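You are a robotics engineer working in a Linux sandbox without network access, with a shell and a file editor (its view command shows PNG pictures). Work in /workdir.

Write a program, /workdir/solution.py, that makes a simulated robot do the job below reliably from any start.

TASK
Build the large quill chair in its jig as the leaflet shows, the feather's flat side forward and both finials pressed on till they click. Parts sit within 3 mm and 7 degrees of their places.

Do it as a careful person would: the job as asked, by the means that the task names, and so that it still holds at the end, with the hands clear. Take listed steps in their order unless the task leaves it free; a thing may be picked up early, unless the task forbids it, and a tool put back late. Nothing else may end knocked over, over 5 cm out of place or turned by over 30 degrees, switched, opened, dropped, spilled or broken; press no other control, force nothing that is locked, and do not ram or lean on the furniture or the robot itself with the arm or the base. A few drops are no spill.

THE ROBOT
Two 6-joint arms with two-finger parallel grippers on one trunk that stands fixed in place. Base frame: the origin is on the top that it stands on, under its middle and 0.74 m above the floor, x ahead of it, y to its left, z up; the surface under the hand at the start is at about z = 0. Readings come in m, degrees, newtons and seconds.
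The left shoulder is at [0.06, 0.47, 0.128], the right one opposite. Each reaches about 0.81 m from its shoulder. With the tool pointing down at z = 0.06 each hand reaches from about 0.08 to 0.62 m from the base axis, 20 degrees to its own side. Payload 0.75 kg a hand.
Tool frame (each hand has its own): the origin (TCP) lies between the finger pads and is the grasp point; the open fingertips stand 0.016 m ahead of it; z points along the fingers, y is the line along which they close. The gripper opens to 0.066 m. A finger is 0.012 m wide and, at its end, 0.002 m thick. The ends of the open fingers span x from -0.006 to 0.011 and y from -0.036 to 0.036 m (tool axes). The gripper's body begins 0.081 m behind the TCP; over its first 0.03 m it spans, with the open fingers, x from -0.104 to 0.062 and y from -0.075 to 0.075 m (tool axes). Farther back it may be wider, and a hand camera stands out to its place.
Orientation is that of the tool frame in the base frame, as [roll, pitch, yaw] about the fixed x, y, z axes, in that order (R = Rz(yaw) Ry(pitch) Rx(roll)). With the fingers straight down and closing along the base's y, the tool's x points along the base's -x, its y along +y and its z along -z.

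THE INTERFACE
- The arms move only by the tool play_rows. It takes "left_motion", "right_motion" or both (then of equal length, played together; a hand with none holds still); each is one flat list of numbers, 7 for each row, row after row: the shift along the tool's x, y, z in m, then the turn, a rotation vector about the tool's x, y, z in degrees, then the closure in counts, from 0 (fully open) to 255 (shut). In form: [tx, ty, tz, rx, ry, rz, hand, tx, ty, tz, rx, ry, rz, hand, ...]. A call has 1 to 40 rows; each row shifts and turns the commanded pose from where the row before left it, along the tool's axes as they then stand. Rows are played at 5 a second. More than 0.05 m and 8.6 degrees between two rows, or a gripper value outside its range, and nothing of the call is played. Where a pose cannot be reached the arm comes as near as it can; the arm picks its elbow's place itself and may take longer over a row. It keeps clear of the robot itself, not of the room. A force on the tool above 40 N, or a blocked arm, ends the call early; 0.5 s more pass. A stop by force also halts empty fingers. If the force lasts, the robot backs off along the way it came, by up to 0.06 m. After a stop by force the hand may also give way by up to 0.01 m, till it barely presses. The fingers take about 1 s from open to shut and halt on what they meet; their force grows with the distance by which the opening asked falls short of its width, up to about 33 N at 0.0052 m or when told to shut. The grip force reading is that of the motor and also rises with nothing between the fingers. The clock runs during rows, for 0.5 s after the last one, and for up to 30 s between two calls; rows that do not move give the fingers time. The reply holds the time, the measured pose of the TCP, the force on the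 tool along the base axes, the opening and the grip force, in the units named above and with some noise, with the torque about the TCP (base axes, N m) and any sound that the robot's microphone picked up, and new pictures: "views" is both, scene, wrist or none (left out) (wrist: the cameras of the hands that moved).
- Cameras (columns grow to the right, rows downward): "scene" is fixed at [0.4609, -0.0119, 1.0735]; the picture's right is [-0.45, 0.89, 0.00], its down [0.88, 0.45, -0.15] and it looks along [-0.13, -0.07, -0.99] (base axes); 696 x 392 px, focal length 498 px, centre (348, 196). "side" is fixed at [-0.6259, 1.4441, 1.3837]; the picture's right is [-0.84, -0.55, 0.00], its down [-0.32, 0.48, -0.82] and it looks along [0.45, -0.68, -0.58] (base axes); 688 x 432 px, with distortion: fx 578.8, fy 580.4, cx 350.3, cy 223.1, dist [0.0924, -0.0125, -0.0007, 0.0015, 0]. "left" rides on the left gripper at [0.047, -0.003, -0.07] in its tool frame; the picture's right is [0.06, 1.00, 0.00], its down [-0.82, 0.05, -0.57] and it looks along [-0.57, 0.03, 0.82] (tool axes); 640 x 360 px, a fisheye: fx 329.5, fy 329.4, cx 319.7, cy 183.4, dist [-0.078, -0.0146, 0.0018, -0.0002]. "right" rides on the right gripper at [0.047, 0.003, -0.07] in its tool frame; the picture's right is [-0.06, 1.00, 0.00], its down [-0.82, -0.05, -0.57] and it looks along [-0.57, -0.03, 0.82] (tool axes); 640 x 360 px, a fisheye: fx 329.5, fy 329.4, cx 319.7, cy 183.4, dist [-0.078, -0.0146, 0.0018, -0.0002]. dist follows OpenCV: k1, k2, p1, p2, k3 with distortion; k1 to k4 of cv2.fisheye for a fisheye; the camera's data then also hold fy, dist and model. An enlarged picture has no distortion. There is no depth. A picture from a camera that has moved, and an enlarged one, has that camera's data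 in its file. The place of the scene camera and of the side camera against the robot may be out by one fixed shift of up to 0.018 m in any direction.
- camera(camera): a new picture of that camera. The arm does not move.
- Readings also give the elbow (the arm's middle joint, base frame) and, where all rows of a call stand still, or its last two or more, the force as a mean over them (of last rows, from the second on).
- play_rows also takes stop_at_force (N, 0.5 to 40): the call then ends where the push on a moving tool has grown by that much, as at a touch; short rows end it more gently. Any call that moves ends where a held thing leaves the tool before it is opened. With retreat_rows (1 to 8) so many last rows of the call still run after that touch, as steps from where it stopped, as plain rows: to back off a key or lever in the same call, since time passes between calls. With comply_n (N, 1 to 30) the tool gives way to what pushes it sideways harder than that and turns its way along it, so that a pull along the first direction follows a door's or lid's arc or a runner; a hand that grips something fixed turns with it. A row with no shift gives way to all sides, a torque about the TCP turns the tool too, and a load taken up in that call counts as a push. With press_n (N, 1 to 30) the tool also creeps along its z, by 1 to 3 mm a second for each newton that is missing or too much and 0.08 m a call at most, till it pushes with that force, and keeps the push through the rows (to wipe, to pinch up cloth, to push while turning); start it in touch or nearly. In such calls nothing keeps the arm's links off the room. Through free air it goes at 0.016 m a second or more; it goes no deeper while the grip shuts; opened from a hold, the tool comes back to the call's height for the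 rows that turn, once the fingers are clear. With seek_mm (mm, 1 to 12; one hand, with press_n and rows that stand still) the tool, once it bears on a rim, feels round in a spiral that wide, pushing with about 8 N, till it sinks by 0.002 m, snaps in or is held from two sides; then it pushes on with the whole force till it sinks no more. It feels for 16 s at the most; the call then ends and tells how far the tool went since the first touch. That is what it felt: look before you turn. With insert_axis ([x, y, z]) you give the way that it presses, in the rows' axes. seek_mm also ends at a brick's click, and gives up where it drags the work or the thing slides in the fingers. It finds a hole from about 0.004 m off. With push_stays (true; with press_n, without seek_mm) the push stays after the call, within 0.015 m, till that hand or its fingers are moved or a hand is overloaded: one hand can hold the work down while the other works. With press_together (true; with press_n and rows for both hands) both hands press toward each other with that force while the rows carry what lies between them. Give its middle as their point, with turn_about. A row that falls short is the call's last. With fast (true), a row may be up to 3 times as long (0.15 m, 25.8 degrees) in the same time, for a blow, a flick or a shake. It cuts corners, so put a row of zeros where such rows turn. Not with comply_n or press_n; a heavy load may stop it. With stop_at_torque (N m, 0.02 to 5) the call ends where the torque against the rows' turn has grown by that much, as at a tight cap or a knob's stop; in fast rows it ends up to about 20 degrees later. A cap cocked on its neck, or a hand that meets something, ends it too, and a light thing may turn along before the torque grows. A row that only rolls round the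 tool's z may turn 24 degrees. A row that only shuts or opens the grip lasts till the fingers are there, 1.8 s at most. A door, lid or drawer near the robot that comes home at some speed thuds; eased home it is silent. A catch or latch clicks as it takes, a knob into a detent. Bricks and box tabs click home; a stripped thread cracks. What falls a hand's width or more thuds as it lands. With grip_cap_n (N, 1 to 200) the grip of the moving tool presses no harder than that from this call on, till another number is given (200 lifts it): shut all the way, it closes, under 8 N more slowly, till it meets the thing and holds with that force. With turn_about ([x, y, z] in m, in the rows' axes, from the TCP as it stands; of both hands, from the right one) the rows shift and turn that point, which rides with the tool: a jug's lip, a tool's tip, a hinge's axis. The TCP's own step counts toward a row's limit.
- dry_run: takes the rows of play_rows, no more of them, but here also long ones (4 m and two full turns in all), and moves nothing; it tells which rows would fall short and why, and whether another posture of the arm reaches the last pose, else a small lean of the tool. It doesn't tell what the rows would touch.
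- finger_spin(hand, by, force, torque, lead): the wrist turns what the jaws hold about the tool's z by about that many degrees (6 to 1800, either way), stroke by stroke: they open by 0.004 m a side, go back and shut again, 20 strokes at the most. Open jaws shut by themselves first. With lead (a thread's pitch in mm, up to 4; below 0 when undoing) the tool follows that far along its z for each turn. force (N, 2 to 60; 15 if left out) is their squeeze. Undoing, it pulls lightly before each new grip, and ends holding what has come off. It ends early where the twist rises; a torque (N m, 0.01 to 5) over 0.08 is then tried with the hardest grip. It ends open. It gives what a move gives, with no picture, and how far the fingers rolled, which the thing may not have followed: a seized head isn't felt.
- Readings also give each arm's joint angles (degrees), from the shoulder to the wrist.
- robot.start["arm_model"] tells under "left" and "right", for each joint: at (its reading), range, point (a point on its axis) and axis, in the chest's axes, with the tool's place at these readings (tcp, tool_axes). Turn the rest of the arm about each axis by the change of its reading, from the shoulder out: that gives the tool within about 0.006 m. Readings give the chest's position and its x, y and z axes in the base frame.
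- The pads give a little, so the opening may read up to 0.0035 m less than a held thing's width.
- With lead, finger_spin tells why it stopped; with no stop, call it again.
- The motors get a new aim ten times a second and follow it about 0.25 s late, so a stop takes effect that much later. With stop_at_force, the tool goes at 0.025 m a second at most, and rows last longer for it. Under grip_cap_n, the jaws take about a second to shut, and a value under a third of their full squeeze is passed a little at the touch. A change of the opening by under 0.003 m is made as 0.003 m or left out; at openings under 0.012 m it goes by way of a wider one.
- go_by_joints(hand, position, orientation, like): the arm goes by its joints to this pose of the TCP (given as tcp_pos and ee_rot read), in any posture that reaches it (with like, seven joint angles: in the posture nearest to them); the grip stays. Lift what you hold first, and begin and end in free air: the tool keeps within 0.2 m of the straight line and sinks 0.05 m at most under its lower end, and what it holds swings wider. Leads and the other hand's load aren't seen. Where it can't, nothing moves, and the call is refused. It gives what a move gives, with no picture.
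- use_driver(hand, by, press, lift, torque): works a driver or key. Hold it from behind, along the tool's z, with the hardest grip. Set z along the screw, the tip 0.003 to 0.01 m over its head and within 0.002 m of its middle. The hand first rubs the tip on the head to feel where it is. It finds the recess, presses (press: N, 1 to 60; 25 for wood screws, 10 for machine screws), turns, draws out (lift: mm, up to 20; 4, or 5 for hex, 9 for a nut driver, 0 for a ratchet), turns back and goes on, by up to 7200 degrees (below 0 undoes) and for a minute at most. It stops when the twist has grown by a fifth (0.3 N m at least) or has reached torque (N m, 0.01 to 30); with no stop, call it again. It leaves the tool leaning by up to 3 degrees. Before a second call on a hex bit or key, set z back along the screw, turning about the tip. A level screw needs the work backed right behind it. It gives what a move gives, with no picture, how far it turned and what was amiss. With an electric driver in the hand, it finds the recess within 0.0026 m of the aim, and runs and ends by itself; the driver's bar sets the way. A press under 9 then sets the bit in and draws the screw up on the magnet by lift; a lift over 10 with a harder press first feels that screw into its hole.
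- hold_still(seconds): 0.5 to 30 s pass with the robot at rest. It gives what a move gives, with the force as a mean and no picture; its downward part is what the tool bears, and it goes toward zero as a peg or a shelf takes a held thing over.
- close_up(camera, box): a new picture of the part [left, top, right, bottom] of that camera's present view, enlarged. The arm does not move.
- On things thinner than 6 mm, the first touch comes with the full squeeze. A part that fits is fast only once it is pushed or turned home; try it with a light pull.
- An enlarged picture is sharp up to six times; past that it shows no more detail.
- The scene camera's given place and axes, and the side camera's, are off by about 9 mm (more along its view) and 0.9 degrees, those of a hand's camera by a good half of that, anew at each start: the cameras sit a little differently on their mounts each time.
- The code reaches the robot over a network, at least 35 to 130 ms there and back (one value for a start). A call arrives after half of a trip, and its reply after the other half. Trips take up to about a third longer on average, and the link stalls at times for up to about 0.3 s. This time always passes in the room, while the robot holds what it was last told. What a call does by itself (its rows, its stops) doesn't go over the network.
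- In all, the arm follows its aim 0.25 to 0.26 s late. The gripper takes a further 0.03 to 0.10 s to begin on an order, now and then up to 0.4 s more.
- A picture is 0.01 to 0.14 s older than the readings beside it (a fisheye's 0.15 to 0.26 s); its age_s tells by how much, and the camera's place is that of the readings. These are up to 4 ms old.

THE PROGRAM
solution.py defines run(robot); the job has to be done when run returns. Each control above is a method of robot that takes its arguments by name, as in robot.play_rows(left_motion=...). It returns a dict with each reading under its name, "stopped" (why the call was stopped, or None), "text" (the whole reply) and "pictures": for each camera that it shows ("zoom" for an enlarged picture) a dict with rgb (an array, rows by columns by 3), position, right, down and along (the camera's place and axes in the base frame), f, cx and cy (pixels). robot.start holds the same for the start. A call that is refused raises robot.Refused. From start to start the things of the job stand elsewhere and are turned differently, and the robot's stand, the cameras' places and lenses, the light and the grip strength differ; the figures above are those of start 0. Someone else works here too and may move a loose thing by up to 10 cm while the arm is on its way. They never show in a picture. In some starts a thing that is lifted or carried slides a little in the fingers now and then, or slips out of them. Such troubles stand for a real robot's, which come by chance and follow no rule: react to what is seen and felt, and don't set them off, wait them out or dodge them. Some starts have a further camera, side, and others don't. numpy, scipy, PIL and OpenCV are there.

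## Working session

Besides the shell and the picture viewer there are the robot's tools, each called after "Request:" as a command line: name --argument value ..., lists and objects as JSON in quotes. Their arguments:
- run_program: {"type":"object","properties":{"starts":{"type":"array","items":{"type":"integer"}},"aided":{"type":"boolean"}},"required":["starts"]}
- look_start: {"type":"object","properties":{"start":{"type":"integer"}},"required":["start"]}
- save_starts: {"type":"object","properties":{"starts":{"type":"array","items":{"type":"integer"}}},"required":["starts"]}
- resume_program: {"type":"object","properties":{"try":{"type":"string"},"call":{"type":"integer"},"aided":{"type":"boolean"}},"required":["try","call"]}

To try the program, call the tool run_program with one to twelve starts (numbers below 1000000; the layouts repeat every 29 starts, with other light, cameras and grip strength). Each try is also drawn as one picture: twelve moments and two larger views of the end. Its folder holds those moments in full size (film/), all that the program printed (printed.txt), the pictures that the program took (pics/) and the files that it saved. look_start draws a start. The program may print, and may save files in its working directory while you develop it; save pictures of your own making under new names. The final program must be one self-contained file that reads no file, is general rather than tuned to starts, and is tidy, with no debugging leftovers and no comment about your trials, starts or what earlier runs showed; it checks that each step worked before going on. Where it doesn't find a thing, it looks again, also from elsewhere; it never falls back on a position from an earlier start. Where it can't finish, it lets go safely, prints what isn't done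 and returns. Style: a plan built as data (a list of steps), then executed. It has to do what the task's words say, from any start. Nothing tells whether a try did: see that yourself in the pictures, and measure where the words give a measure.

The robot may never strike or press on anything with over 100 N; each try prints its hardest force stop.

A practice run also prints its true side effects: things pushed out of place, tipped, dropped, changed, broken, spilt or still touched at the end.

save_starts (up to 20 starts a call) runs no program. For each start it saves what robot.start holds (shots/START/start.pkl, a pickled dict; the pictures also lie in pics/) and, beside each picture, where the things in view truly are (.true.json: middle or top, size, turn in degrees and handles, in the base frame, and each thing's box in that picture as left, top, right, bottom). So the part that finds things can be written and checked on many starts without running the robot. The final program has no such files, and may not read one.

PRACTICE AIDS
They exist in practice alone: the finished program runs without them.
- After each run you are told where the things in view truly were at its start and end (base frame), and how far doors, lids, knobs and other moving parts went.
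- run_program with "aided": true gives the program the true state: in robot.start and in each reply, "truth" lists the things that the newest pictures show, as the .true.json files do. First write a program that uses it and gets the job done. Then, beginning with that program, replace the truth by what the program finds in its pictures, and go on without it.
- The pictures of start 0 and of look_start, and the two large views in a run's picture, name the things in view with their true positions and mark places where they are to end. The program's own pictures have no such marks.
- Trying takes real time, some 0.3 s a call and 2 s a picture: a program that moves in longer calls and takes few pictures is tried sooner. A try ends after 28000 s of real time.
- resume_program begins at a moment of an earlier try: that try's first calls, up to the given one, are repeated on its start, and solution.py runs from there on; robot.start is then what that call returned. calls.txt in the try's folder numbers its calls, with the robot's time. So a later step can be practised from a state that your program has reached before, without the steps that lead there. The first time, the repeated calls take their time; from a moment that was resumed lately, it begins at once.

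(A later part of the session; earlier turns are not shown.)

```bash
cd /workdir/dev; wc -l *.py; cat p1_geom.py p2_arm.py
```

```text
   12 alb.py
   20 an1.py
   30 an2.py
    8 an3.py
   12 an4.py
   24 ba1.py
   66 ba2.py
    7 ba3.py
    2 ba_over.py
   29 cal1.py
   31 cal2.py
   15 det.py
    9 devlib.py
   10 draw.py
    8 ed.py
   27 exp1.py
   19 exp1b.py
   44 exp2.py
   13 exp3.py
   44 fing1.py
   17 fing2.py
   34 kin0.py
   63 models0.py
  213 p1_geom.py
  201 p2_arm.py
  277 p3_see.py
  127 p4_parts.py
  353 p5_bench.py
   18 top.py
 1733 total
import functools
import itertools

import cv2
import numpy as np
from scipy.spatial.transform import Rotation

DEG = np.pi / 180
X, Y, Z = np.eye(3)


# ---------------------------------------------------------------- poses (millimetres, radians)

def rot(axis, angle):
    x, y, z = axis
    k = np.array([[0, -z, y], [z, 0, -x], [-y, x, 0]])
    return np.eye(3) + np.sin(angle) * k + (1 - np.cos(angle)) * k @ k


def pose(p=(0, 0, 0), r=np.eye(3)):
    t = np.eye(4)
    t[:3, :3], t[:3, 3] = r, p
    return t


def flat(x, y, z, yaw=0.0):
    return pose((x, y, z), rot(Z, yaw))


def inv(t):
    return pose(-t[:3, :3].T @ t[:3, 3], t[:3, :3].T)


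def apply(t, points):
    return np.asarray(points, float) @ t[:3, :3].T + t[:3, 3]


def turn_of(r):
    return Rotation.from_matrix(r).as_rotvec()


def from_twist(v):
    return pose(v[:3], Rotation.from_rotvec(v[3:]).as_matrix())


def to_twist(t):
    return np.r_[t[:3, 3], turn_of(t[:3, :3])]


def carry(t):
    """The matrix that turns a small move, given in the frame that t places, into one in the outer frame."""
    r = t[:3, :3]
    return np.block([[r, np.cross(t[:3, 3], r.T).T], [np.zeros((3, 3)), r]])


def camera_of(picture):
    u, _, vt = np.linalg.svd(np.array([picture[k] for k in ("right", "down", "along")], float).T)
    return pose(1000 * np.array(picture["position"]), u @ vt)


def unit(v):
    v = np.asarray(v, float)
    return v / np.maximum(np.linalg.norm(v, axis=-1, keepdims=True), 1e-9)


def norm(v):
    return float(np.linalg.norm(v))


def yaw_of(t):
    return np.arctan2(t[1, 0], t[0, 0])


def lean_of(t):
    return np.arccos(np.clip(t[2, 2], -1, 1))


def wrap(angle, period=2 * np.pi):
    return (angle + period / 2) % period - period / 2


def spread(shift, turn):
    """A diagonal covariance of a pose from deviations in mm and degrees."""
    return np.diag(np.r_[np.ones(3) * shift, np.ones(3) * turn * DEG] ** 2)


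# ---------------------------------------------------------------- shapes

class Shape:
    """The edges by which a thing is seen and the solids by which it hides or blocks others."""

    SKIN = 0.25

    def __init__(self, step=0.6):
        self.step = step
        self.samples = np.zeros((0, 13))
        self.boxes, self.rods, self.balls = [], [], []

    def _add(self, points, tangents, ridge=0, mouth=(0, 0, 0, 0, 0, 0)):
        extra = np.tile(np.r_[ridge, mouth], (len(points), 1))
        self.samples = np.vstack([self.samples, np.hstack([points, tangents, extra])])

    def line(self, a, b, ridge=0):
        a, b = np.array(a, float), np.array(b, float)
        n = max(2, int(norm(b - a) / self.step + 0.37))
        s = (np.arange(n)[:, None] + 0.5) / n
        self._add(a + s * (b - a), np.tile((b - a) / n, (n, 1)), ridge)

    def circle(self, centre, radius, **more):
        n = int(2 * np.pi * radius / self.step + 0.37)
        a = np.arange(n) * 2 * np.pi / n
        out = np.c_[np.cos(a), np.sin(a), 0 * a]
        self._add(np.array(centre) + radius * out, np.cross(Z, out) * 2 * np.pi * radius / n, **more)

    def hole(self, x, y, z, rim, bore, side=1):
        """A countersunk hole in a face at height z that looks up (side 1) or down (side -1)."""
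        self.circle((x, y, z), rim)
        self.circle((x, y, z - side * (rim - bore)), bore, mouth=(x, y, z, rim, side, 0))

    def frame(self, lo, hi):
        ends = np.array([lo, hi], float)
        for k in range(3):
            for i in (0, 1):
                for j in (0, 1):
                    a = np.zeros(3)
                    a[(k + 1) % 3], a[(k + 2) % 3] = ends[i, (k + 1) % 3], ends[j, (k + 2) % 3]
                    self.line(a + np.eye(3)[k] * lo[k], a + np.eye(3)[k] * hi[k])

    def box(self, lo, hi, edges=True):
        self.boxes.append(np.array([lo, hi], float))
        if edges:
            self.frame(lo, hi)

    def rod(self, a, b, radius, edges=True):
        self.rods.append((np.array(a, float), np.array(b, float), radius, edges))

    def drum(self, z0, z1, radius, rims=(0, 1), at=(0, 0)):
        self.rod((*at, z0), (*at, z1), radius)
        for k in rims:
            self.circle((*at, (z0, z1)[k]), radius)

    def outline(self, eye):
        """Edge points, their spacing vectors, line widths, and where their sight lines begin."""
        s = self.samples
        p, start, ok = s[:, :3], s[:, :3].copy(), np.ones(len(s), bool)
        sunk = s[:, 10] > 0
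        if sunk.any():
            m, ray = s[sunk], eye - p[sunk]
            k = (m[:, 9] - m[:, 2]) / (ray[:, 2] + 1e-9)
            start[sunk] = m[:, :3] + ray * k[:, None]
            ok[sunk] = (k > 0) & (np.linalg.norm(start[sunk] - m[:, 7:10], axis=1) < m[:, 10] - 0.2)
        parts = [(p, s[:, 3:6])]
        for a, b, radius, edges in self.rods:
            if edges:
                axis = unit(b - a)
                to = eye - a - axis * ((eye - a) @ axis)
                c = min(radius / max(norm(to), 1e-6), 1.0)
                n = max(2, int(norm(b - a) / self.step + 0.37))
                along = a + (np.arange(n)[:, None] + 0.5) / n * (b - a)
                for side in (1, -1):
                    out = unit(to) * c + side * np.sqrt(1 - c * c) * np.cross(axis, unit(to))
                    parts.append((along + radius * out, np.tile((b - a) / n, (n, 1))))
        for centre, radius in self.balls:
            to = unit(eye - centre)
            c = min(radius / norm(eye - centre), 1.0)
            u = unit(np.cross(to, (0.3, 0.5, 0.81)))
            a = np.arange(72)[:, None] * 5 * DEG
            out = np.cos(a) * u + np.sin(a) * np.cross(to, u)
            parts.append((centre + radius * (to * c + np.sqrt(1 - c * c) * out),
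                          np.cross(to, out) * radius * 5 * DEG))
        p, t = np.vstack([q[0] for q in parts]), np.vstack([q[1] for q in parts])
        more = len(p) - len(s)
        return (p, t, np.r_[s[:, 6], np.zeros(more)], np.vstack([start, p[len(s):]]),
                np.r_[ok, np.ones(more, bool)])

    def hides(self, points, eye, skin=SKIN):
        """Which of the sight lines from the points to the eye pass through a solid."""
        d = eye - points
        hit = np.zeros(len(points), bool)
        for lo, hi in self.boxes:
            t0, t1 = (lo + skin - points) / (d + 1e-12), (hi - skin - points) / (d + 1e-12)
            hit |= np.maximum(np.minimum(t0, t1).max(1), 0) < np.minimum(np.maximum(t0, t1).min(1), 1)
        for a, b, radius, _ in self.rods:
            axis = unit(b - a)
            h, dh = (points - a) @ axis, d @ axis + 1e-12
            o, e = points - a - h[:, None] * axis, d - dh[:, None] * axis
            ee, oe = (e * e).sum(1) + 1e-12, (o * e).sum(1)
            root = np.sqrt(np.maximum(oe * oe - ee * ((o * o).sum(1) - (radius - skin) ** 2), 0))
            t0, t1 = (skin - h) / dh, (norm(b - a) - skin - h) / dh
            hit |= (np.maximum(np.maximum((-oe - root) / ee, np.minimum(t0, t1)), 0)
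                    < np.minimum(np.minimum((-oe + root) / ee, np.maximum(t0, t1)), 1))
        for centre, radius in self.balls:
            k = np.clip(((centre - points) * d).sum(1) / (d * d).sum(1), 0, 1)
            hit |= np.linalg.norm(points + k[:, None] * d - centre, axis=1) < radius - skin
        return hit

    def gap(self, points):
        """The distance of each point from the nearest solid, negative inside."""
        best = np.full(len(points), 1e3)
        for lo, hi in self.boxes:
            q = np.abs(points - (lo + hi) / 2) - (hi - lo) / 2
            best = np.minimum(best, np.linalg.norm(np.maximum(q, 0), axis=1) + np.minimum(q.max(1), 0))
        for a, b, radius, _ in self.rods:
            axis = unit(b - a)
            o = points - (a + b) / 2
            h = o @ axis
            q = np.c_[np.linalg.norm(o - h[:, None] * axis, axis=1) - radius, np.abs(h) - norm(b - a) / 2]
            best = np.minimum(best, np.linalg.norm(np.maximum(q, 0), axis=1) + np.minimum(q.max(1), 0))
        for centre, radius in self.balls:
            best = np.minimum(best, np.linalg.norm(points - centre, axis=1) - radius)
        return best


# ---------------------------------------------------------------- the arms

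class Trouble(Exception):
    """A step did not come off; it may be tried again."""


class Arm:
    """One arm: its chain, the errors of that chain as pictures reveal them, and its moves."""

    UPPER, FORE, HAND = np.array([59.55, 0, 300]), 300.0, 199.7
    FLANGE = np.array([[0, 0, 1.0], [0, 1, 0], [-1, 0, 0]])
    LOW, HIGH = np.array([[-170, -95, 24, -150, 12, -171], [170, 66, 174, 150, 122, 171]]) * DEG
    # Deviations of the errors: stand (6), joint zeros (6), sag per N m (6), camera mount (6).
    DOUBT = np.r_[25, 25, 5, 0.015, 0.015, 0.06, [0.04] * 6, 1e-6, 0.003, 0.003, 0.01, 0.01, 1e-6,
                  1, 1, 1, 0.008, 0.008, 0.008]
    MISFIT = spread(0.4, 0.08)

    def __init__(self, robot, hand):
        self.robot, self.hand = robot, hand
        start = robot.start
        self.shoulder = 1000 * (np.array(start["chest position"]) + start["arm_model"][hand]["point"][1])
        self.lens = start["pictures"][hand]
        self.side = np.sign(self.shoulder[1])
        self.stand, self.errors, self.sights = np.eye(4), np.zeros(24), []
        self.error_cov, self.last_sight = np.diag(self.DOUBT ** 2), None
        self.closure, self.held, self.order = 0, None, None
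        self.extra, self.heading = np.zeros((2, 6)), np.ones(6, int)
        self.take(start)
        self.mount = inv(self.read) @ camera_of(self.lens)
        self.eye = self.mount

    def take(self, reply):
        turn = Rotation.from_euler("xyz", reply[self.hand + "_ee_rot"], degrees=True).as_matrix()
        self.read = pose(1000 * np.array(reply[self.hand + "_tcp_pos"]), turn)
        self.q = self.solve(self.read)
        self.width = 1000 * reply[self.hand + "_width"]
        self.reply = reply

    def chain(self, q):
        """The tool's pose, the joints' axes and a point on each, in the robot's base frame."""
        waist = rot(Z, q[0])
        elbow = self.shoulder + waist @ rot(Y, q[1]) @ self.UPPER
        fore = waist @ rot(Y, q[1] + q[2] - np.pi / 2)
        wrist = elbow + fore[:, 0] * self.FORE
        rolled = fore @ rot(X, q[3])
        end = rolled @ rot(Y, q[4]) @ rot(X, q[5])
        axes = np.array([Z, waist[:, 1], waist[:, 1], fore[:, 0], rolled[:, 1], end[:, 0]])
        pivots = np.array([self.shoulder, self.shoulder, elbow, wrist, wrist, wrist])
        return pose(wrist + end[:, 0] * self.HAND, end @ self.FLANGE), axes, pivots

    def solve(self, tool):
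        """The joint angles for a tool pose in the base frame; the arm is stretched if it is too far."""
        w = tool[:3, 3] - tool[:3, 2] * self.HAND - self.shoulder
        far, upper = norm(w), norm(self.UPPER)
        rise, waist = np.arctan2(w[2], np.hypot(w[0], w[1])), np.arctan2(w[1], w[0])
        a, b = (np.arccos(np.clip((u * u + far * far - v * v) / (2 * u * far), -1, 1))
                for u, v in ((upper, self.FORE), (self.FORE, upper)))
        lift = np.arctan2(self.UPPER[2], self.UPPER[0]) - rise - a
        m = (rot(Z, waist) @ rot(Y, b - rise)).T @ tool[:3, :3] @ self.FLANGE.T
        return np.array([waist, lift, b - rise - lift + np.pi / 2, np.arctan2(m[1, 0], -m[2, 0]),
                         np.arccos(np.clip(m[0, 0], -1, 1)), np.arctan2(m[0, 1], m[0, 2])])

    def load(self, q):
        """The torque of the arm's weight on each joint, in N m."""
        tool, axes, p = self.chain(q)
        torque = np.zeros(6)
        for mass, centre, n in ((0.8, 0.3 * p[1] + 0.7 * p[2], 2), (0.75, 0.45 * p[2] + 0.55 * p[3], 3),
                                (0.85, p[3] + 90 * tool[:3, 2], 6)):
            arm = centre - p[:n]
            torque[:n] += 0.00981 * mass * (axes[:n, 1] * arm[:, 0] - axes[:n, 0] * arm[:, 1])
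        return torque

    # ------------------------------------------------------------ where the hand truly is

    def predict(self, q, slopes=False):
        """The camera's pose in the mat's frame by the fitted errors, and how it changes with them."""
        e, load = self.errors, self.load(q)
        tool, axes, pivots = self.chain(q + e[6:12] + e[12:18] * load)
        camera = tool @ self.eye @ from_twist(e[18:])
        place = self.stand @ from_twist(e[:6]) @ camera
        if not slopes:
            return place
        r = camera[:3, :3]
        joints = np.vstack([(np.cross(axes, camera[:3, 3] - pivots) @ r).T, (axes @ r).T])
        return place, np.hstack([carry(inv(camera)), joints, joints * load, np.eye(6)])

    def learn(self, q, place, info, pull):
        """Refit the errors with one more sight: a camera pose, its information and its gradient."""
        soften = np.linalg.inv(np.eye(6) + info @ self.MISFIT)
        self.sights.append((q, place, soften @ info, soften @ pull))
        for turn in range(4 if len(self.sights) < 8 else 1):
            h, g = np.diag(self.DOUBT ** -2.0), -self.errors / self.DOUBT ** 2
            for at, seen, weight, bias in self.sights[-70:] + self.sights[:-70][:12]:
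                guess, j = self.predict(at, True)
                miss = to_twist(inv(guess) @ seen)
                trust = 1.0 if seen is place and not turn else 1 / (1 + miss @ weight @ miss / 30)
                h += trust * j.T @ weight @ j
                g += trust * j.T @ (weight @ miss + bias)
            self.errors = self.errors + np.linalg.solve(h, g)
        self.error_cov = np.linalg.inv(h)

    def camera(self, q=None):
        """The camera's pose; near the latest sight it includes what the fitted errors leave over."""
        q = self.q if q is None else q
        place = self.predict(q)
        if self.last_sight is not None:
            at, rest = self.last_sight
            place = place @ from_twist(rest * np.exp(-np.sum((q - at) ** 2) / 0.25))
        return place

    def tool(self, q=None):
        return self.camera(q) @ inv(self.eye)

    def reach(self, tool, rounds=3):
        """The joint readings at which the tool truly has this pose in the mat's frame, or None."""
        aim = inv(self.stand) @ tool
        for _ in range(rounds):
            q = self.solve(aim)
            aim = self.chain(q)[0] @ inv(self.tool(q)) @ tool
        q = self.solve(aim)
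        return q if self.allows(q) else None

    def allows(self, q):
        return (q > self.LOW).all() and (q < self.HIGH).all()

    # ------------------------------------------------------------ moving

    def lead(self, q, heading):
        """How far the order has to lie beyond q, against weight and friction, for joints going that way."""
        load = self.load(q)
        rising = np.array([0.08, 0.15 - 0.06 * load[1], -0.2, 0.1, 0.1, 0.1])
        falling = np.array([-0.08, -0.25 - 0.2 * load[1], -0.25 - 0.27 * load[2], -0.1, -0.1, -0.1])
        return np.where(heading > 0, rising, falling) * DEG + self.extra[heading, np.arange(6)]

    def jump(self, q):
        """Go by the robot's own planning, which also leaves the ordered pose known."""
        tool = self.chain(q)[0]
        self.take(self.robot.go_by_joints(
            hand=self.hand, position=(tool[:3, 3] / 1000).tolist(),
            orientation=Rotation.from_matrix(tool[:3, :3]).as_euler("xyz", degrees=True).tolist()))
        self.order = q

    def play(self, orders, **options):
        """Play one row for each set of ordered joint angles."""
        for i in range(0, len(orders), 40):
            tools = [self.chain(q)[0] for q in [self.order] + orders[i:i + 40]]
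            steps = [to_twist(inv(a) @ b) for a, b in zip(tools, tools[1:])]
            rows = [float(v) for s in steps for v in (*s[:3] / 1000, *s[3:] / DEG, self.closure)]
            self.take(self.robot.play_rows(**{self.hand + "_motion": rows}, **options))
            self.order = orders[i:i + 40][-1]
            if self.reply["stopped"]:
                self.order = self.q + self.lead(self.q, self.heading)
                raise Trouble(f"the {self.hand} arm stopped: {self.reply['stopped']}")

    def follow(self, path, pace=30.0, rest=2, free=True):
        """Bring the joint readings along a path, by at most pace mm a row; in free air, learn the lag."""
        orders, at = [self.order], self.q
        for q in path:
            moves = np.abs(q - at) > 0.04 * DEG
            self.heading = np.where(moves, q > at, self.heading).astype(int)
            orders.append(np.where(moves, q + self.lead(q, self.heading), orders[-1] + (q - at) * (at is not self.q)))
            at = q
        moved = np.abs(orders[-1] - self.order) > 0.02 * DEG
        self.play(self.timed(orders, pace) + [orders[-1]] * rest)
        if free:
            lag = self.order - self.q - self.lead(self.q, self.heading)
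            self.extra[self.heading, np.arange(6)] += moved * np.clip(0.7 * lag, -0.5 * DEG, 0.5 * DEG)

    def timed(self, orders, pace):
        """Rows along a line of orders that start and end gently."""
        fine = np.vstack([np.linspace(a, b, 2 + int(np.abs(b - a).max() / (3 * DEG)))[1:]
                          for a, b in zip(orders, orders[1:])])
        fine = np.vstack([orders[0], fine])
        tools = [self.chain(q)[0] for q in fine]
        steps = np.array([to_twist(inv(a) @ b) for a, b in zip(tools, tools[1:])])
        cost = np.maximum.reduce([np.linalg.norm(steps[:, :3], axis=1) / pace,
                                  np.linalg.norm(steps[:, 3:], axis=1) / (min(7.5, 0.4 * pace) * DEG),
                                  np.abs(np.diff(fine, axis=0)).max(1) / (10 * DEG)])
        done = np.r_[0, np.cumsum(cost + 1e-9)]
        n = int(done[-1]) + (3 if done[-1] > 2 else 1)
        speed = np.minimum(1, 0.34 * np.minimum(np.arange(n) + 1, n - np.arange(n)))
        speed = speed if n > 4 else np.ones(n)
        marks = np.cumsum(speed) / speed.sum() * done[-1]
        return [np.array([np.interp(m, done, fine[:, j]) for j in range(6)]) for m in marks]

    def grip(self, opening, **options):
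        self.closure = int(np.clip(255 * (1 - opening / 66), 0, 255))
        self.play([self.order] * 3, **options)

    def picture(self, point=None, size=360):
        """An undistorted picture of a square of the hand camera's view, round a point in the camera's frame."""
        lens, middle = self.lens, np.array([320.0, 180.0])
        if point is not None:
            angle = np.arctan2(np.hypot(*point[:2]), point[2])
            angle *= 1 + np.polyval(np.r_[lens["dist"][::-1], 0], angle ** 2)
            middle = np.array([lens["cx"], lens["cy"]]) + lens["f"] * angle * unit(point[:2])
        corner = np.clip(middle - size / 2, 0, np.array(lens["rgb"].shape[1::-1]) - size).astype(int)
        box = [int(v) for v in (*corner, *(corner + size))]
        return self.robot.close_up(camera=self.hand, box=box)["pictures"]["zoom"]
```

```bash
cd /workdir/dev; cat p3_see.py p4_parts.py
```

```text
# ---------------------------------------------------------------- seeing

class Body:
    """A thing with its believed pose: in the mat's frame, or in the camera's while it rides along."""

    def __init__(self, name, shape, place, cov=None, rides=False):
        self.name, self.shape, self.pose, self.cov, self.rides = name, shape, place, cov, rides
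        self.seen = self.matched = 0

    def share(self):
        """The part of its edges that the latest fit found in the picture."""
        return self.matched / (self.seen + 2)


def sample(image, points):
    p = np.asarray(points, np.float32)
    rows = p.reshape(len(p), -1, 2)
    out = [cv2.remap(image, rows[i:i + 30000, :, 0], rows[i:i + 30000, :, 1], cv2.INTER_LINEAR,
                     borderMode=cv2.BORDER_REPLICATE) for i in range(0, len(rows), 30000)]
    return np.concatenate(out).reshape(p.shape[:-1] + image.shape[2:])


class View:
    """An undistorted picture, its gradients, and the believed pose of its camera."""

    def __init__(self, picture, place=np.eye(4), cov=spread(1, 1)):
        self.f, self.centre = picture["f"], np.array([picture["cx"], picture["cy"]]) - 0.5
        self.rgb = np.asarray(picture["rgb"], np.float32)
        self.size = np.array(self.rgb.shape[1::-1])
        self.given = camera_of(picture)
        self.pose, self.cov, self.zoom = place, cov, max(1.0, self.f / 420) ** 0.55
        self.smooth = cv2.GaussianBlur(self.rgb, (0, 0), 1.0)
        r, g, b = cv2.split(self.smooth)
        mixed = cv2.merge([(r + g + b) / 3, 1.2 * (r - g), 0.5 * (g - b)])
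        self.grey = np.ascontiguousarray(mixed[..., 0])
        self.gx, self.gy = (cv2.Sobel(mixed, cv2.CV_32F, i, 1 - i, scale=1 / 8) for i in (1, 0))
        self.noise = float(np.percentile(np.sqrt((self.gx ** 2 + self.gy ** 2).sum(2)), 35)) + 0.05
        self.blocked = np.zeros(self.rgb.shape[:2], np.uint8)
        self.maps = {}

    def project(self, points):
        return points[..., :2] / np.maximum(points[..., 2:], 1.0) * self.f + self.centre

    def inside(self, uv, border=4):
        return ((uv > border) & (uv < self.size - 1 - border)).all(-1)

    def relative(self, body):
        return body.pose if body.rides else inv(self.pose) @ body.pose

    def edges(self, body, others, spacing=6.0):
        """The body's visible edge points (own frame) with their directions and line widths."""
        to_cam = self.relative(body)
        p, t, ridge, start, ok = body.shape.outline(inv(to_cam)[:3, 3])
        c = apply(to_cam, p)
        uv = self.project(c)
        length = np.linalg.norm(self.project(apply(to_cam, p + t)) - uv, axis=1)
        run = np.floor(np.cumsum(np.minimum(length, spacing) / (spacing * (1 + ridge))))
        ok = ok & (c[:, 2] > 15) & self.inside(uv) & (np.diff(run, prepend=0) > 0)
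        keep = np.flatnonzero(ok)
        keep = keep[self.blocked[uv[keep, 1].astype(int), uv[keep, 0].astype(int)] == 0]
        for other in others:
            if len(keep):
                back = inv(self.relative(other))
                skin = -0.5 if body.name == "mat" and other is not body else Shape.SKIN
                keep = keep[~other.shape.hides(apply(back @ to_cam, start[keep]), back[:3, 3], skin)]
        return p[keep], t[keep], ridge[keep], keep

    def response(self, uv, normal, width, reach):
        """How much the picture looks like an edge (or a thin pale line) along each normal."""
        steps = np.arange(-reach - 1, reach + 2)
        along = np.c_[-normal[:, 1], normal[:, 0]]
        line = uv[:, None] + steps[:, None] * normal[:, None]
        out = np.zeros(line.shape[:2])
        k = width == 0
        if k.any():
            gx, gy = (sum(sample(g, line[k] + s * along[k, None]) for s in (-2, 0, 2)) / 3
                      for g in (self.gx, self.gy))
            nx, ny = normal[k, 0, None, None], normal[k, 1, None, None]
            out[k] = (np.linalg.norm(gx * nx + gy * ny, axis=2)
                      - 0.7 * np.linalg.norm(gy * nx - gx * ny, axis=2))
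        k = ~k
        if k.any():
            side = (width[k, None] * normal[k])[:, None]
            a, mid, b = (sum(sample(self.grey, line[k] + o * side + s * along[k, None])
                             for s in (-6, -3, 0, 3, 6)) / 5 for o in (-1, 0, 1))
            out[k] = 0.9 * (mid - (a + b) / 2 - 0.4 * np.abs(a - b))
        return np.maximum(out, 0)

    def match(self, body, marks, reach):
        """For each edge point: its normal, the nearest good edge in the picture, and its weight."""
        p, t, ridge = marks[:3]
        to_cam = self.relative(body)
        c = apply(to_cam, p)
        uv = self.project(c)
        along = unit(self.project(apply(to_cam, p + 0.2 * t)) - uv)
        normal = np.c_[along[:, 1], -along[:, 0]]
        width = np.where(ridge > 0, np.maximum(2.5, 1.3 * self.f / np.maximum(c[:, 2], 15)), 0)
        g = self.response(uv, normal, width, reach)
        mid = g[:, 1:-1]
        floor = 1.5 * self.noise + 0.006 * sample(self.grey, uv[:, None])
        strength = mid ** 2 / (mid ** 2 + (1.5 * floor) ** 2) * (mid > 0.7 * floor)
        steps = np.arange(-reach, reach + 1)
        score = strength * (mid / (mid.max(1, keepdims=True) + 1e-6)) ** 0.3
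        score = score * ((mid >= g[:, :-2]) & (mid > g[:, 2:])) * np.exp(-(steps / (reach + 0.5)) ** 2)
        best, rows = score.argmax(1), np.arange(len(p))
        a, b, c = g[rows, best], g[rows, best + 1], g[rows, best + 2]
        shift = steps[best] + np.clip(0.5 * (a - c) / np.minimum(a - 2 * b + c, -1e-6), -0.5, 0.5)
        return normal, uv + shift[:, None] * normal, strength[rows, best] * (score[rows, best] > 0)

    def slopes(self, body, p, normal, found):
        """Each point's distance from its edge, and how that changes with the camera and the body."""
        to_cam = self.relative(body)
        c = apply(to_cam, p)
        z = np.maximum(c[:, 2:], 15)
        g = np.c_[normal, -(normal * c[:, :2] / z).sum(1)] * self.f / z
        own = g @ to_cam[:3, :3]
        miss = ((found - self.project(c)) * normal).sum(1)
        return miss, -np.c_[g, np.cross(c, g)] * (not body.rides), np.c_[own, np.cross(p, own)]


def fit(views, bodies, used, free, reaches=(9, 6, 4, 2)):
    """Move the views' common camera and the free bodies, within their beliefs, till the used
    bodies' edges lie on those in the pictures."""
    items = [views[0]] + list(free)
    priors = [(item.pose.copy(), np.linalg.inv(item.cov)) for item in items]
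    n = 6 * len(items)
    for reach in reaches:
        pairs = []
        for view in views if reach < 9 else views[:1]:
            view.pose = views[0].pose
            for body in used:
                marks = view.edges(body, bodies)
                if len(marks[0]):
                    pairs.append((view, body, marks[0], *view.match(body, marks, int(reach * view.zoom))))
        for _ in range(4):
            h, g = np.zeros((n, n)), np.zeros(n)
            for k, (item, (start, info)) in enumerate(zip(items, priors)):
                span = slice(6 * k, 6 * k + 6)
                h[span, span] = info
                g[span] = -info @ to_twist(inv(start) @ item.pose)
            for body in used:
                body.seen = body.matched = 0
            for view, body, p, normal, found, strength in pairs:
                view.pose = views[0].pose
                miss, by_camera, by_body = view.slopes(body, p, normal, found)
                j = np.zeros((len(p), n))
                j[:, :6] = by_camera
                if body in free:
                    k = items.index(body)
                    j[:, 6 * k:6 * k + 6] = by_body
                off = miss / view.zoom
                w = strength / (1 + (off / (0.45 * reach)) ** 2) ** 2 / ((1.2 + 0.1 * reach) * view.zoom) ** 2
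                h += j.T @ (j * w[:, None])
                g += j.T @ (w * miss)
                body.seen += len(p)
                body.matched += float(np.sum(np.minimum(2 * strength, 1) / (1 + (off / 1.3) ** 4)))
            step = np.linalg.solve(h, g)
            for k, item in enumerate(items):
                item.pose = item.pose @ from_twist(step[6 * k:6 * k + 6])
    cov = np.linalg.inv(h)
    for k, item in enumerate(items):
        item.cov = cov[6 * k:6 * k + 6, 6 * k:6 * k + 6]
    for view in views:
        view.pose = views[0].pose


def edge_maps(view, blur):
    """Per edge direction, how much more of such an edge lies near each pixel than is usual around it."""
    if blur not in view.maps:
        floor = 2.5 * view.noise + 0.012 * view.grey
        disc = cv2.getStructuringElement(cv2.MORPH_ELLIPSE, (2 * blur + 1,) * 2)
        maps = []
        for a in np.arange(8) * np.pi / 8:
            c, s = np.float32(np.cos(a)), np.float32(np.sin(a))
            g = np.maximum(np.sqrt(((c * view.gx + s * view.gy) ** 2).sum(2))
                           - 1.2 * np.sqrt(((c * view.gy - s * view.gx) ** 2).sum(2)), 0)
            g = cv2.GaussianBlur(cv2.dilate(g / (g + 2 * floor), disc), (0, 0), 0.5 * blur + 0.3)
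            maps.append(np.pad(g - 0.7 * cv2.blur(g, (10 * blur + 11,) * 2), 1))
        view.maps[blur] = np.array(maps)
    return view.maps[blur]


def rate(view, p, t, places, blur, masked=True):
    """The mean edge evidence for the points p with directions t at each of many poses in the camera's frame."""
    maps, scores = edge_maps(view, blur), []
    for i in range(0, len(places), 2000):
        m = places[i:i + 2000].astype(np.float32)
        c = p.astype(np.float32) @ m[:, :3, :3].transpose(0, 2, 1) + m[:, None, :3, 3]
        d = t.astype(np.float32) @ m[:, :3, :3].transpose(0, 2, 1)
        z = np.maximum(c[..., 2], 1)
        x, y = c[..., 0] / z, c[..., 1] / z
        turn = np.arctan2(d[..., 0] - x * d[..., 2], y * d[..., 2] - d[..., 1])
        u, v = (np.clip(k * view.f + o + 1.5, 0, n + 1).astype(int) for k, o, n in zip((x, y), view.centre, view.size))
        value = maps[np.rint(turn * 8 / np.pi).astype(int) % 8, v, u]
        if masked:
            value = value * (np.pad(view.blocked, 1)[v, u] == 0)
        scores.append(value.mean(1))
    return np.concatenate(scores)


def grid(*axes):
    return np.stack(np.meshgrid(*axes, indexing="ij"), -1).reshape(-1, len(axes))


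def from_twists(v):
    t = np.tile(np.eye(4), (len(v), 1, 1))
    t[:, :3, :3], t[:, :3, 3] = Rotation.from_rotvec(v[:, 3:]).as_matrix(), v[:, :3]
    return t


def peaks(scores, where, apart, count):
    """The best few places that differ from each other by more than apart in some coordinate."""
    scores, best = scores.copy(), []
    while len(best) < count and scores.max() > -1:
        best.append(int(scores.argmax()))
        scores[(np.abs(where - where[best[-1]]) <= apart).all(1)] = -9
    return best


def swivel(view, bodies, used, angle):
    """Camera poses, turned by up to the angle, from which the used bodies fit the picture best."""
    p, t = [], []
    for body in used:
        a, b, ridge, _ = view.edges(body, bodies, 8)
        to_cam = view.relative(body)
        p.append(apply(to_cam, a[ridge == 0]))
        t.append(b[ridge == 0] @ to_cam[:3, :3].T)
    p, t = np.vstack(p), np.vstack(t)
    if len(p) < 20:
        return []
    thin = slice(None, None, len(p) // 300 + 1)
    step = max(angle / 11, 3 / view.f)
    side = np.arange(-angle, angle + 1e-6, step)
    turns = grid(side, side, side[::2])
    moves = from_twists(np.c_[0 * turns, turns])
    scores = rate(view, p[thin], t[thin], moves, int(np.clip(step * view.f * 0.7, 2, 8)))
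    return [view.pose @ inv(moves[k]) for k in peaks(scores, turns, 3.1 * step, 3)]


def finger_section(back):
    """The corners of one finger's cross-section, so far behind its tip, for a shut gripper."""
    return [(x, y, 16 - back) for x in (-1.4 - 0.363 * back, 8.8 + 0.195 * back)
            for y in (0.1 * back, 1.5 + 0.457 * back)]


def both_fingers(points, width):
    return [(np.array(points, float) + (0, width / 2, 0)) * (1, side, 1) for side in (1, -1)]


def block_fingers(view, eye, width):
    """Mark the part of the picture that the fingers cover."""
    view.blocked[:] = 0
    for piece in (finger_section(0) + finger_section(64), grid((-26, 28), (7, 34), (-42, -62))):
        for corners in both_fingers(piece, width):
            uv = np.clip(view.project(apply(inv(eye), corners)), -2e4, 2e4)
            cv2.fillConvexPoly(view.blocked, cv2.convexHull(uv.astype(np.int32)), 1)
    view.blocked = cv2.dilate(view.blocked, np.ones((2 * int(2 + view.f / 200) + 1,) * 2))


def sight_fingers(views, mount, width):
    """The camera's true pose in the tool's frame, from the dark outlines of the open fingers."""
    tip, root, shape = finger_section(0), finger_section(40), Shape(1.0)
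    for a, b, c, d, e in both_fingers([root[0], tip[0], tip[2], tip[3], root[3]], width):
        shape.line(a, b), shape.line(b, c), shape.line(d, e)
    steps = np.arange(-14, 14.1, 1.0)
    places = inv(mount) @ from_twists(grid(steps, steps, steps, [0], [0], [0]))
    p, t = shape.samples[::5, :3], shape.samples[::5, 3:6]
    a, b = (views[0].project(x @ places[:, :3, :3].transpose(0, 2, 1) + places[:, None, :3, 3]) for x in (p, p + t))
    normal = unit(b - a)[..., ::-1] * (4, -4) * np.sign(p[:, 1:2])
    light = np.mean([np.log(view.grey + 8) for view in views], 0)
    contrast = np.clip(sample(light, a + normal) - sample(light, a - normal), -0.8, 0.8).mean(1)
    fingers = Body("fingers", shape, places[np.abs(contrast).argmax()], spread(3, 0.6), rides=True)
    for view in views:
        fit([view], [], [fingers], [fingers], (6, 4, 2))
    return inv(fingers.pose), fingers.share()


# ---------------------------------------------------------------- the kit
# The mat's frame: origin under its middle on the table, x away from the robot, y to the left.
# A part's frame: origin in its underside, z up and x to the chair's back as it is built in.

MAT = 10.0
LEG_HOLES = [(27, -32), (-27, -32), (27, 32), (-27, 32)]
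POST_HOLES = [(42, 36), (42, -36)]


def board_shape():
    s = Shape(2.0)
    s.box((-160, -400, -20), (160, 400, MAT), edges=False)
    corners = [(x * 159.7, y * 399.7, MAT + 0.25) for x, y in ((1, 1), (1, -1), (-1, -1), (-1, 1))]
    for a, b in zip(corners, np.roll(corners, 1, 0)):
        s.line(a, b)
    for x in np.arange(-150, 151, 50) - 0.4:
        s.line((x, -395, MAT + 0.25), (x, 395, MAT + 0.25), ridge=1)
    for y in np.arange(-350, 351, 50) - 0.4:
        s.line((-155, y, MAT + 0.25), (155, y, MAT + 0.25), ridge=1)
    s.box((81, 136, MAT + 0.25), (109, 320, 28))
    s.box((91, -288, MAT + 0.25), (119, -136, 22))
    for front, back, sides in ((-66, 46, (259, 331)), (-60, 40, (143, 187)), (-48, 38, (-190, -150))):
        for y in sides:
            s.box((front, y - 3.95, MAT + 0.25), (back, y + 3.95, 18))
    return s


def room_shape():
    """The table, the walls, the shelf, the leaning leaflet and the cloths beside the mat."""
    s = Shape()
    s.box((-900, -1200, -99), (900, 1200, 0), edges=False)
    s.box((330, -1200, 0), (900, 1200, 900), edges=False)
    s.box((120, -1200, 560), (900, 1200, 900), edges=False)
    for z in range(0, 290, 20):
        s.box((182 + 0.48 * z, -220, z), (330, 305, z + 20), edges=False)
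    s.box((-150, 470, 0), (40, 640, 65), edges=False)
    s.box((-60, -580, 0), (160, -490, 30), edges=False)
    return s


def part_shape(kind):
    s = Shape(0.5)
    if kind == "jig":
        s.box((-55, -60, 0.25), (55, 60, 26))
        for x, y in LEG_HOLES:
            s.hole(x, y, 26, 5.92, 4.74)
    elif kind == "leg":
        s.drum(1, 32.5, 4.48, rims=(0,))
        s.drum(32.5, 35, 7), s.drum(35, 78, 4.48), s.drum(78, 86, 3, rims=(0,)), s.circle((0, 0, 87), 2)
    elif kind == "post":
        s.drum(1, 9, 3, rims=(0,)), s.drum(9, 12, 6.32), s.drum(14, 25.5, 4.48, rims=(0,))
        s.rod((0, 0, 11), (0, 0, 14), 4.8, edges=False)
        s.drum(25.5, 28, 7), s.drum(28, 113, 4.48), s.drum(113, 132, 3, rims=(0,)), s.circle((0, 0, 133), 2)
    elif kind == "stretcher":
        for x, y in LEG_HOLES:
            s.drum(0, 9, 8.87, at=(x, y)), s.hole(x, y, 9, 6.3, 4.84)
        for k in (1, -1):
            s.rod((27 * k, -24, 4.5), (27 * k, 24, 4.5), 4), s.rod((-19, 32 * k, 4.5), (19, 32 * k, 4.5), 4)
    elif kind == "seat":
        s.frame((-41, -48, 0), (51, 48, 10)), s.frame((-22, -22, 0), (22, 22, 10))
        for lo, hi in (((-41, -48), (-22, 48)), ((22, -48), (51, 48)), ((-41, -48), (51, -22)), ((-41, 22), (51, 48))):
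            s.box((*lo, 0), (*hi, 10), edges=False)
        for x, y in LEG_HOLES + POST_HOLES:
            s.hole(x, y, 10, 4.2, 3.25)
    elif kind == "pad":
        s.box((-21.2, -21.2, 0), (21.2, 21.2, 7))
        s.box((-26, -22.5, 9.5), (26, 22.5, 14.5), edges=False)
        s.box((-22.5, -26, 9.5), (22.5, 26, 14.5), edges=False)
        s.box((-22.5, -22.5, 6), (22.5, 22.5, 18), edges=False)
        corners = 22.5 * np.array([(1, 1), (1, -1), (-1, -1), (-1, 1)])
        for a, b in zip(corners, np.roll(corners, 1, 0)):
            s.rod((*a, 9.5), (*b, 9.5), 3.5), s.rod((*a, 14.5), (*b, 14.5), 3.5), s.rod((*a, 9.5), (*a, 14.5), 3.5)
    elif kind == "rail":
        s.box((-8, -46, 0), (8, 46, 9))
        s.hole(0, 0, 9, 4.4, 3.25), s.hole(0, 36, 9, 5.95, 4.8), s.hole(0, -36, 9, 5.95, 4.8)
    elif kind == "crest":
        s.box((-6.5, -46, 0), (6.5, 46, 12))
        s.box((-5, -26, 11), (5, 26, 15), edges=False), s.box((-5, -17, 11), (5, 17, 20), edges=False)
        s.hole(0, 36, 12, 4.1, 3.25), s.hole(0, -36, 12, 4.1, 3.25)
    elif kind == "feather":
        s.drum(1, 9, 3, rims=(0,)), s.drum(9, 23, 4.95, rims=(0,))
        s.box((-0.6, -11, 40), (0.6, 15, 78), edges=False)
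    elif kind == "finial":
        s.drum(0, 8, 6.44), s.circle((0, 0, 0), 4.1)
        s.balls.append((np.array([0, 0, 12.8]), 7.43))
    return s


# Per kind: how often it looks the same in one turn about z, and where it may be gripped
# (point, direction of the gripped stretch in degrees, width, leans of the tool in degrees).
FLAT, STEEP = range(-40, 41, 10), [*range(-60, -29, 10), *range(20, 61, 10)]
KINDS = {
    "jig": (2, []),
    "leg": (24, [((0, 0, z), 0, 9, STEEP) for z in (50, 60)]),
    "post": (24, [((0, 0, z), 0, 9, STEEP) for z in (48, 60)]),
    "stretcher": (2, [((0, y, 4.5), 0, 8, FLAT) for y in (32, -32)] + [((x, 0, 4.5), 90, 8, FLAT) for x in (27, -27)]),
    "seat": (1, [((x, 0, 5), a, w, FLAT) for x, w in ((-31.5, 19), (36.5, 29)) for a in (90, -90)]
             + [((0, y, 5), a, 26, FLAT) for y in (35, -35) for a in (0, 180)]),
    "pad": (4, [((0, 0, 13), 0, 52, FLAT)]),
    "rail": (2, [((0, 0, 4.5), 90, 16, FLAT)]),
    "crest": (2, [((0, 0, 7), 90, 13, FLAT)]),
    "feather": (1, [((0, 0, 17), a, 10, (40, 50, -50)) for a in (0, 15, -15, 30)]),
    "finial": (24, [((0, 0, 10), 0, 15, [*range(-90, 91, 10)])]),
}


class Part(Body):
    """A part of the kit; its pose is None while it is not known."""

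    def __init__(self, kind, place=None, cov=None):
        super().__init__(kind, part_shape(kind), place, cov)
        self.turns, self.handles = KINDS[kind]
        self.built = False
        points = np.vstack([self.shape.outline(500 * eye)[0] for eye in (X, Y, Z)]
                           + [grid(*np.linspace(lo, hi, 5).T) for lo, hi in self.shape.boxes])
        self.hull = points[np.unique(np.rint(points / 5), axis=0, return_index=True)[1]]
        self.middle = (self.hull.min(0) + self.hull.max(0)) / 2
        self.radius = np.linalg.norm(self.hull - self.middle, axis=1).max()

    def centre(self):
        return apply(self.pose, self.middle)

    def twins(self, place):
        """The poses that cannot be told from this one."""
        return [place @ flat(0, 0, 0, 2 * np.pi * k / self.turns) for k in range(self.turns)]
```

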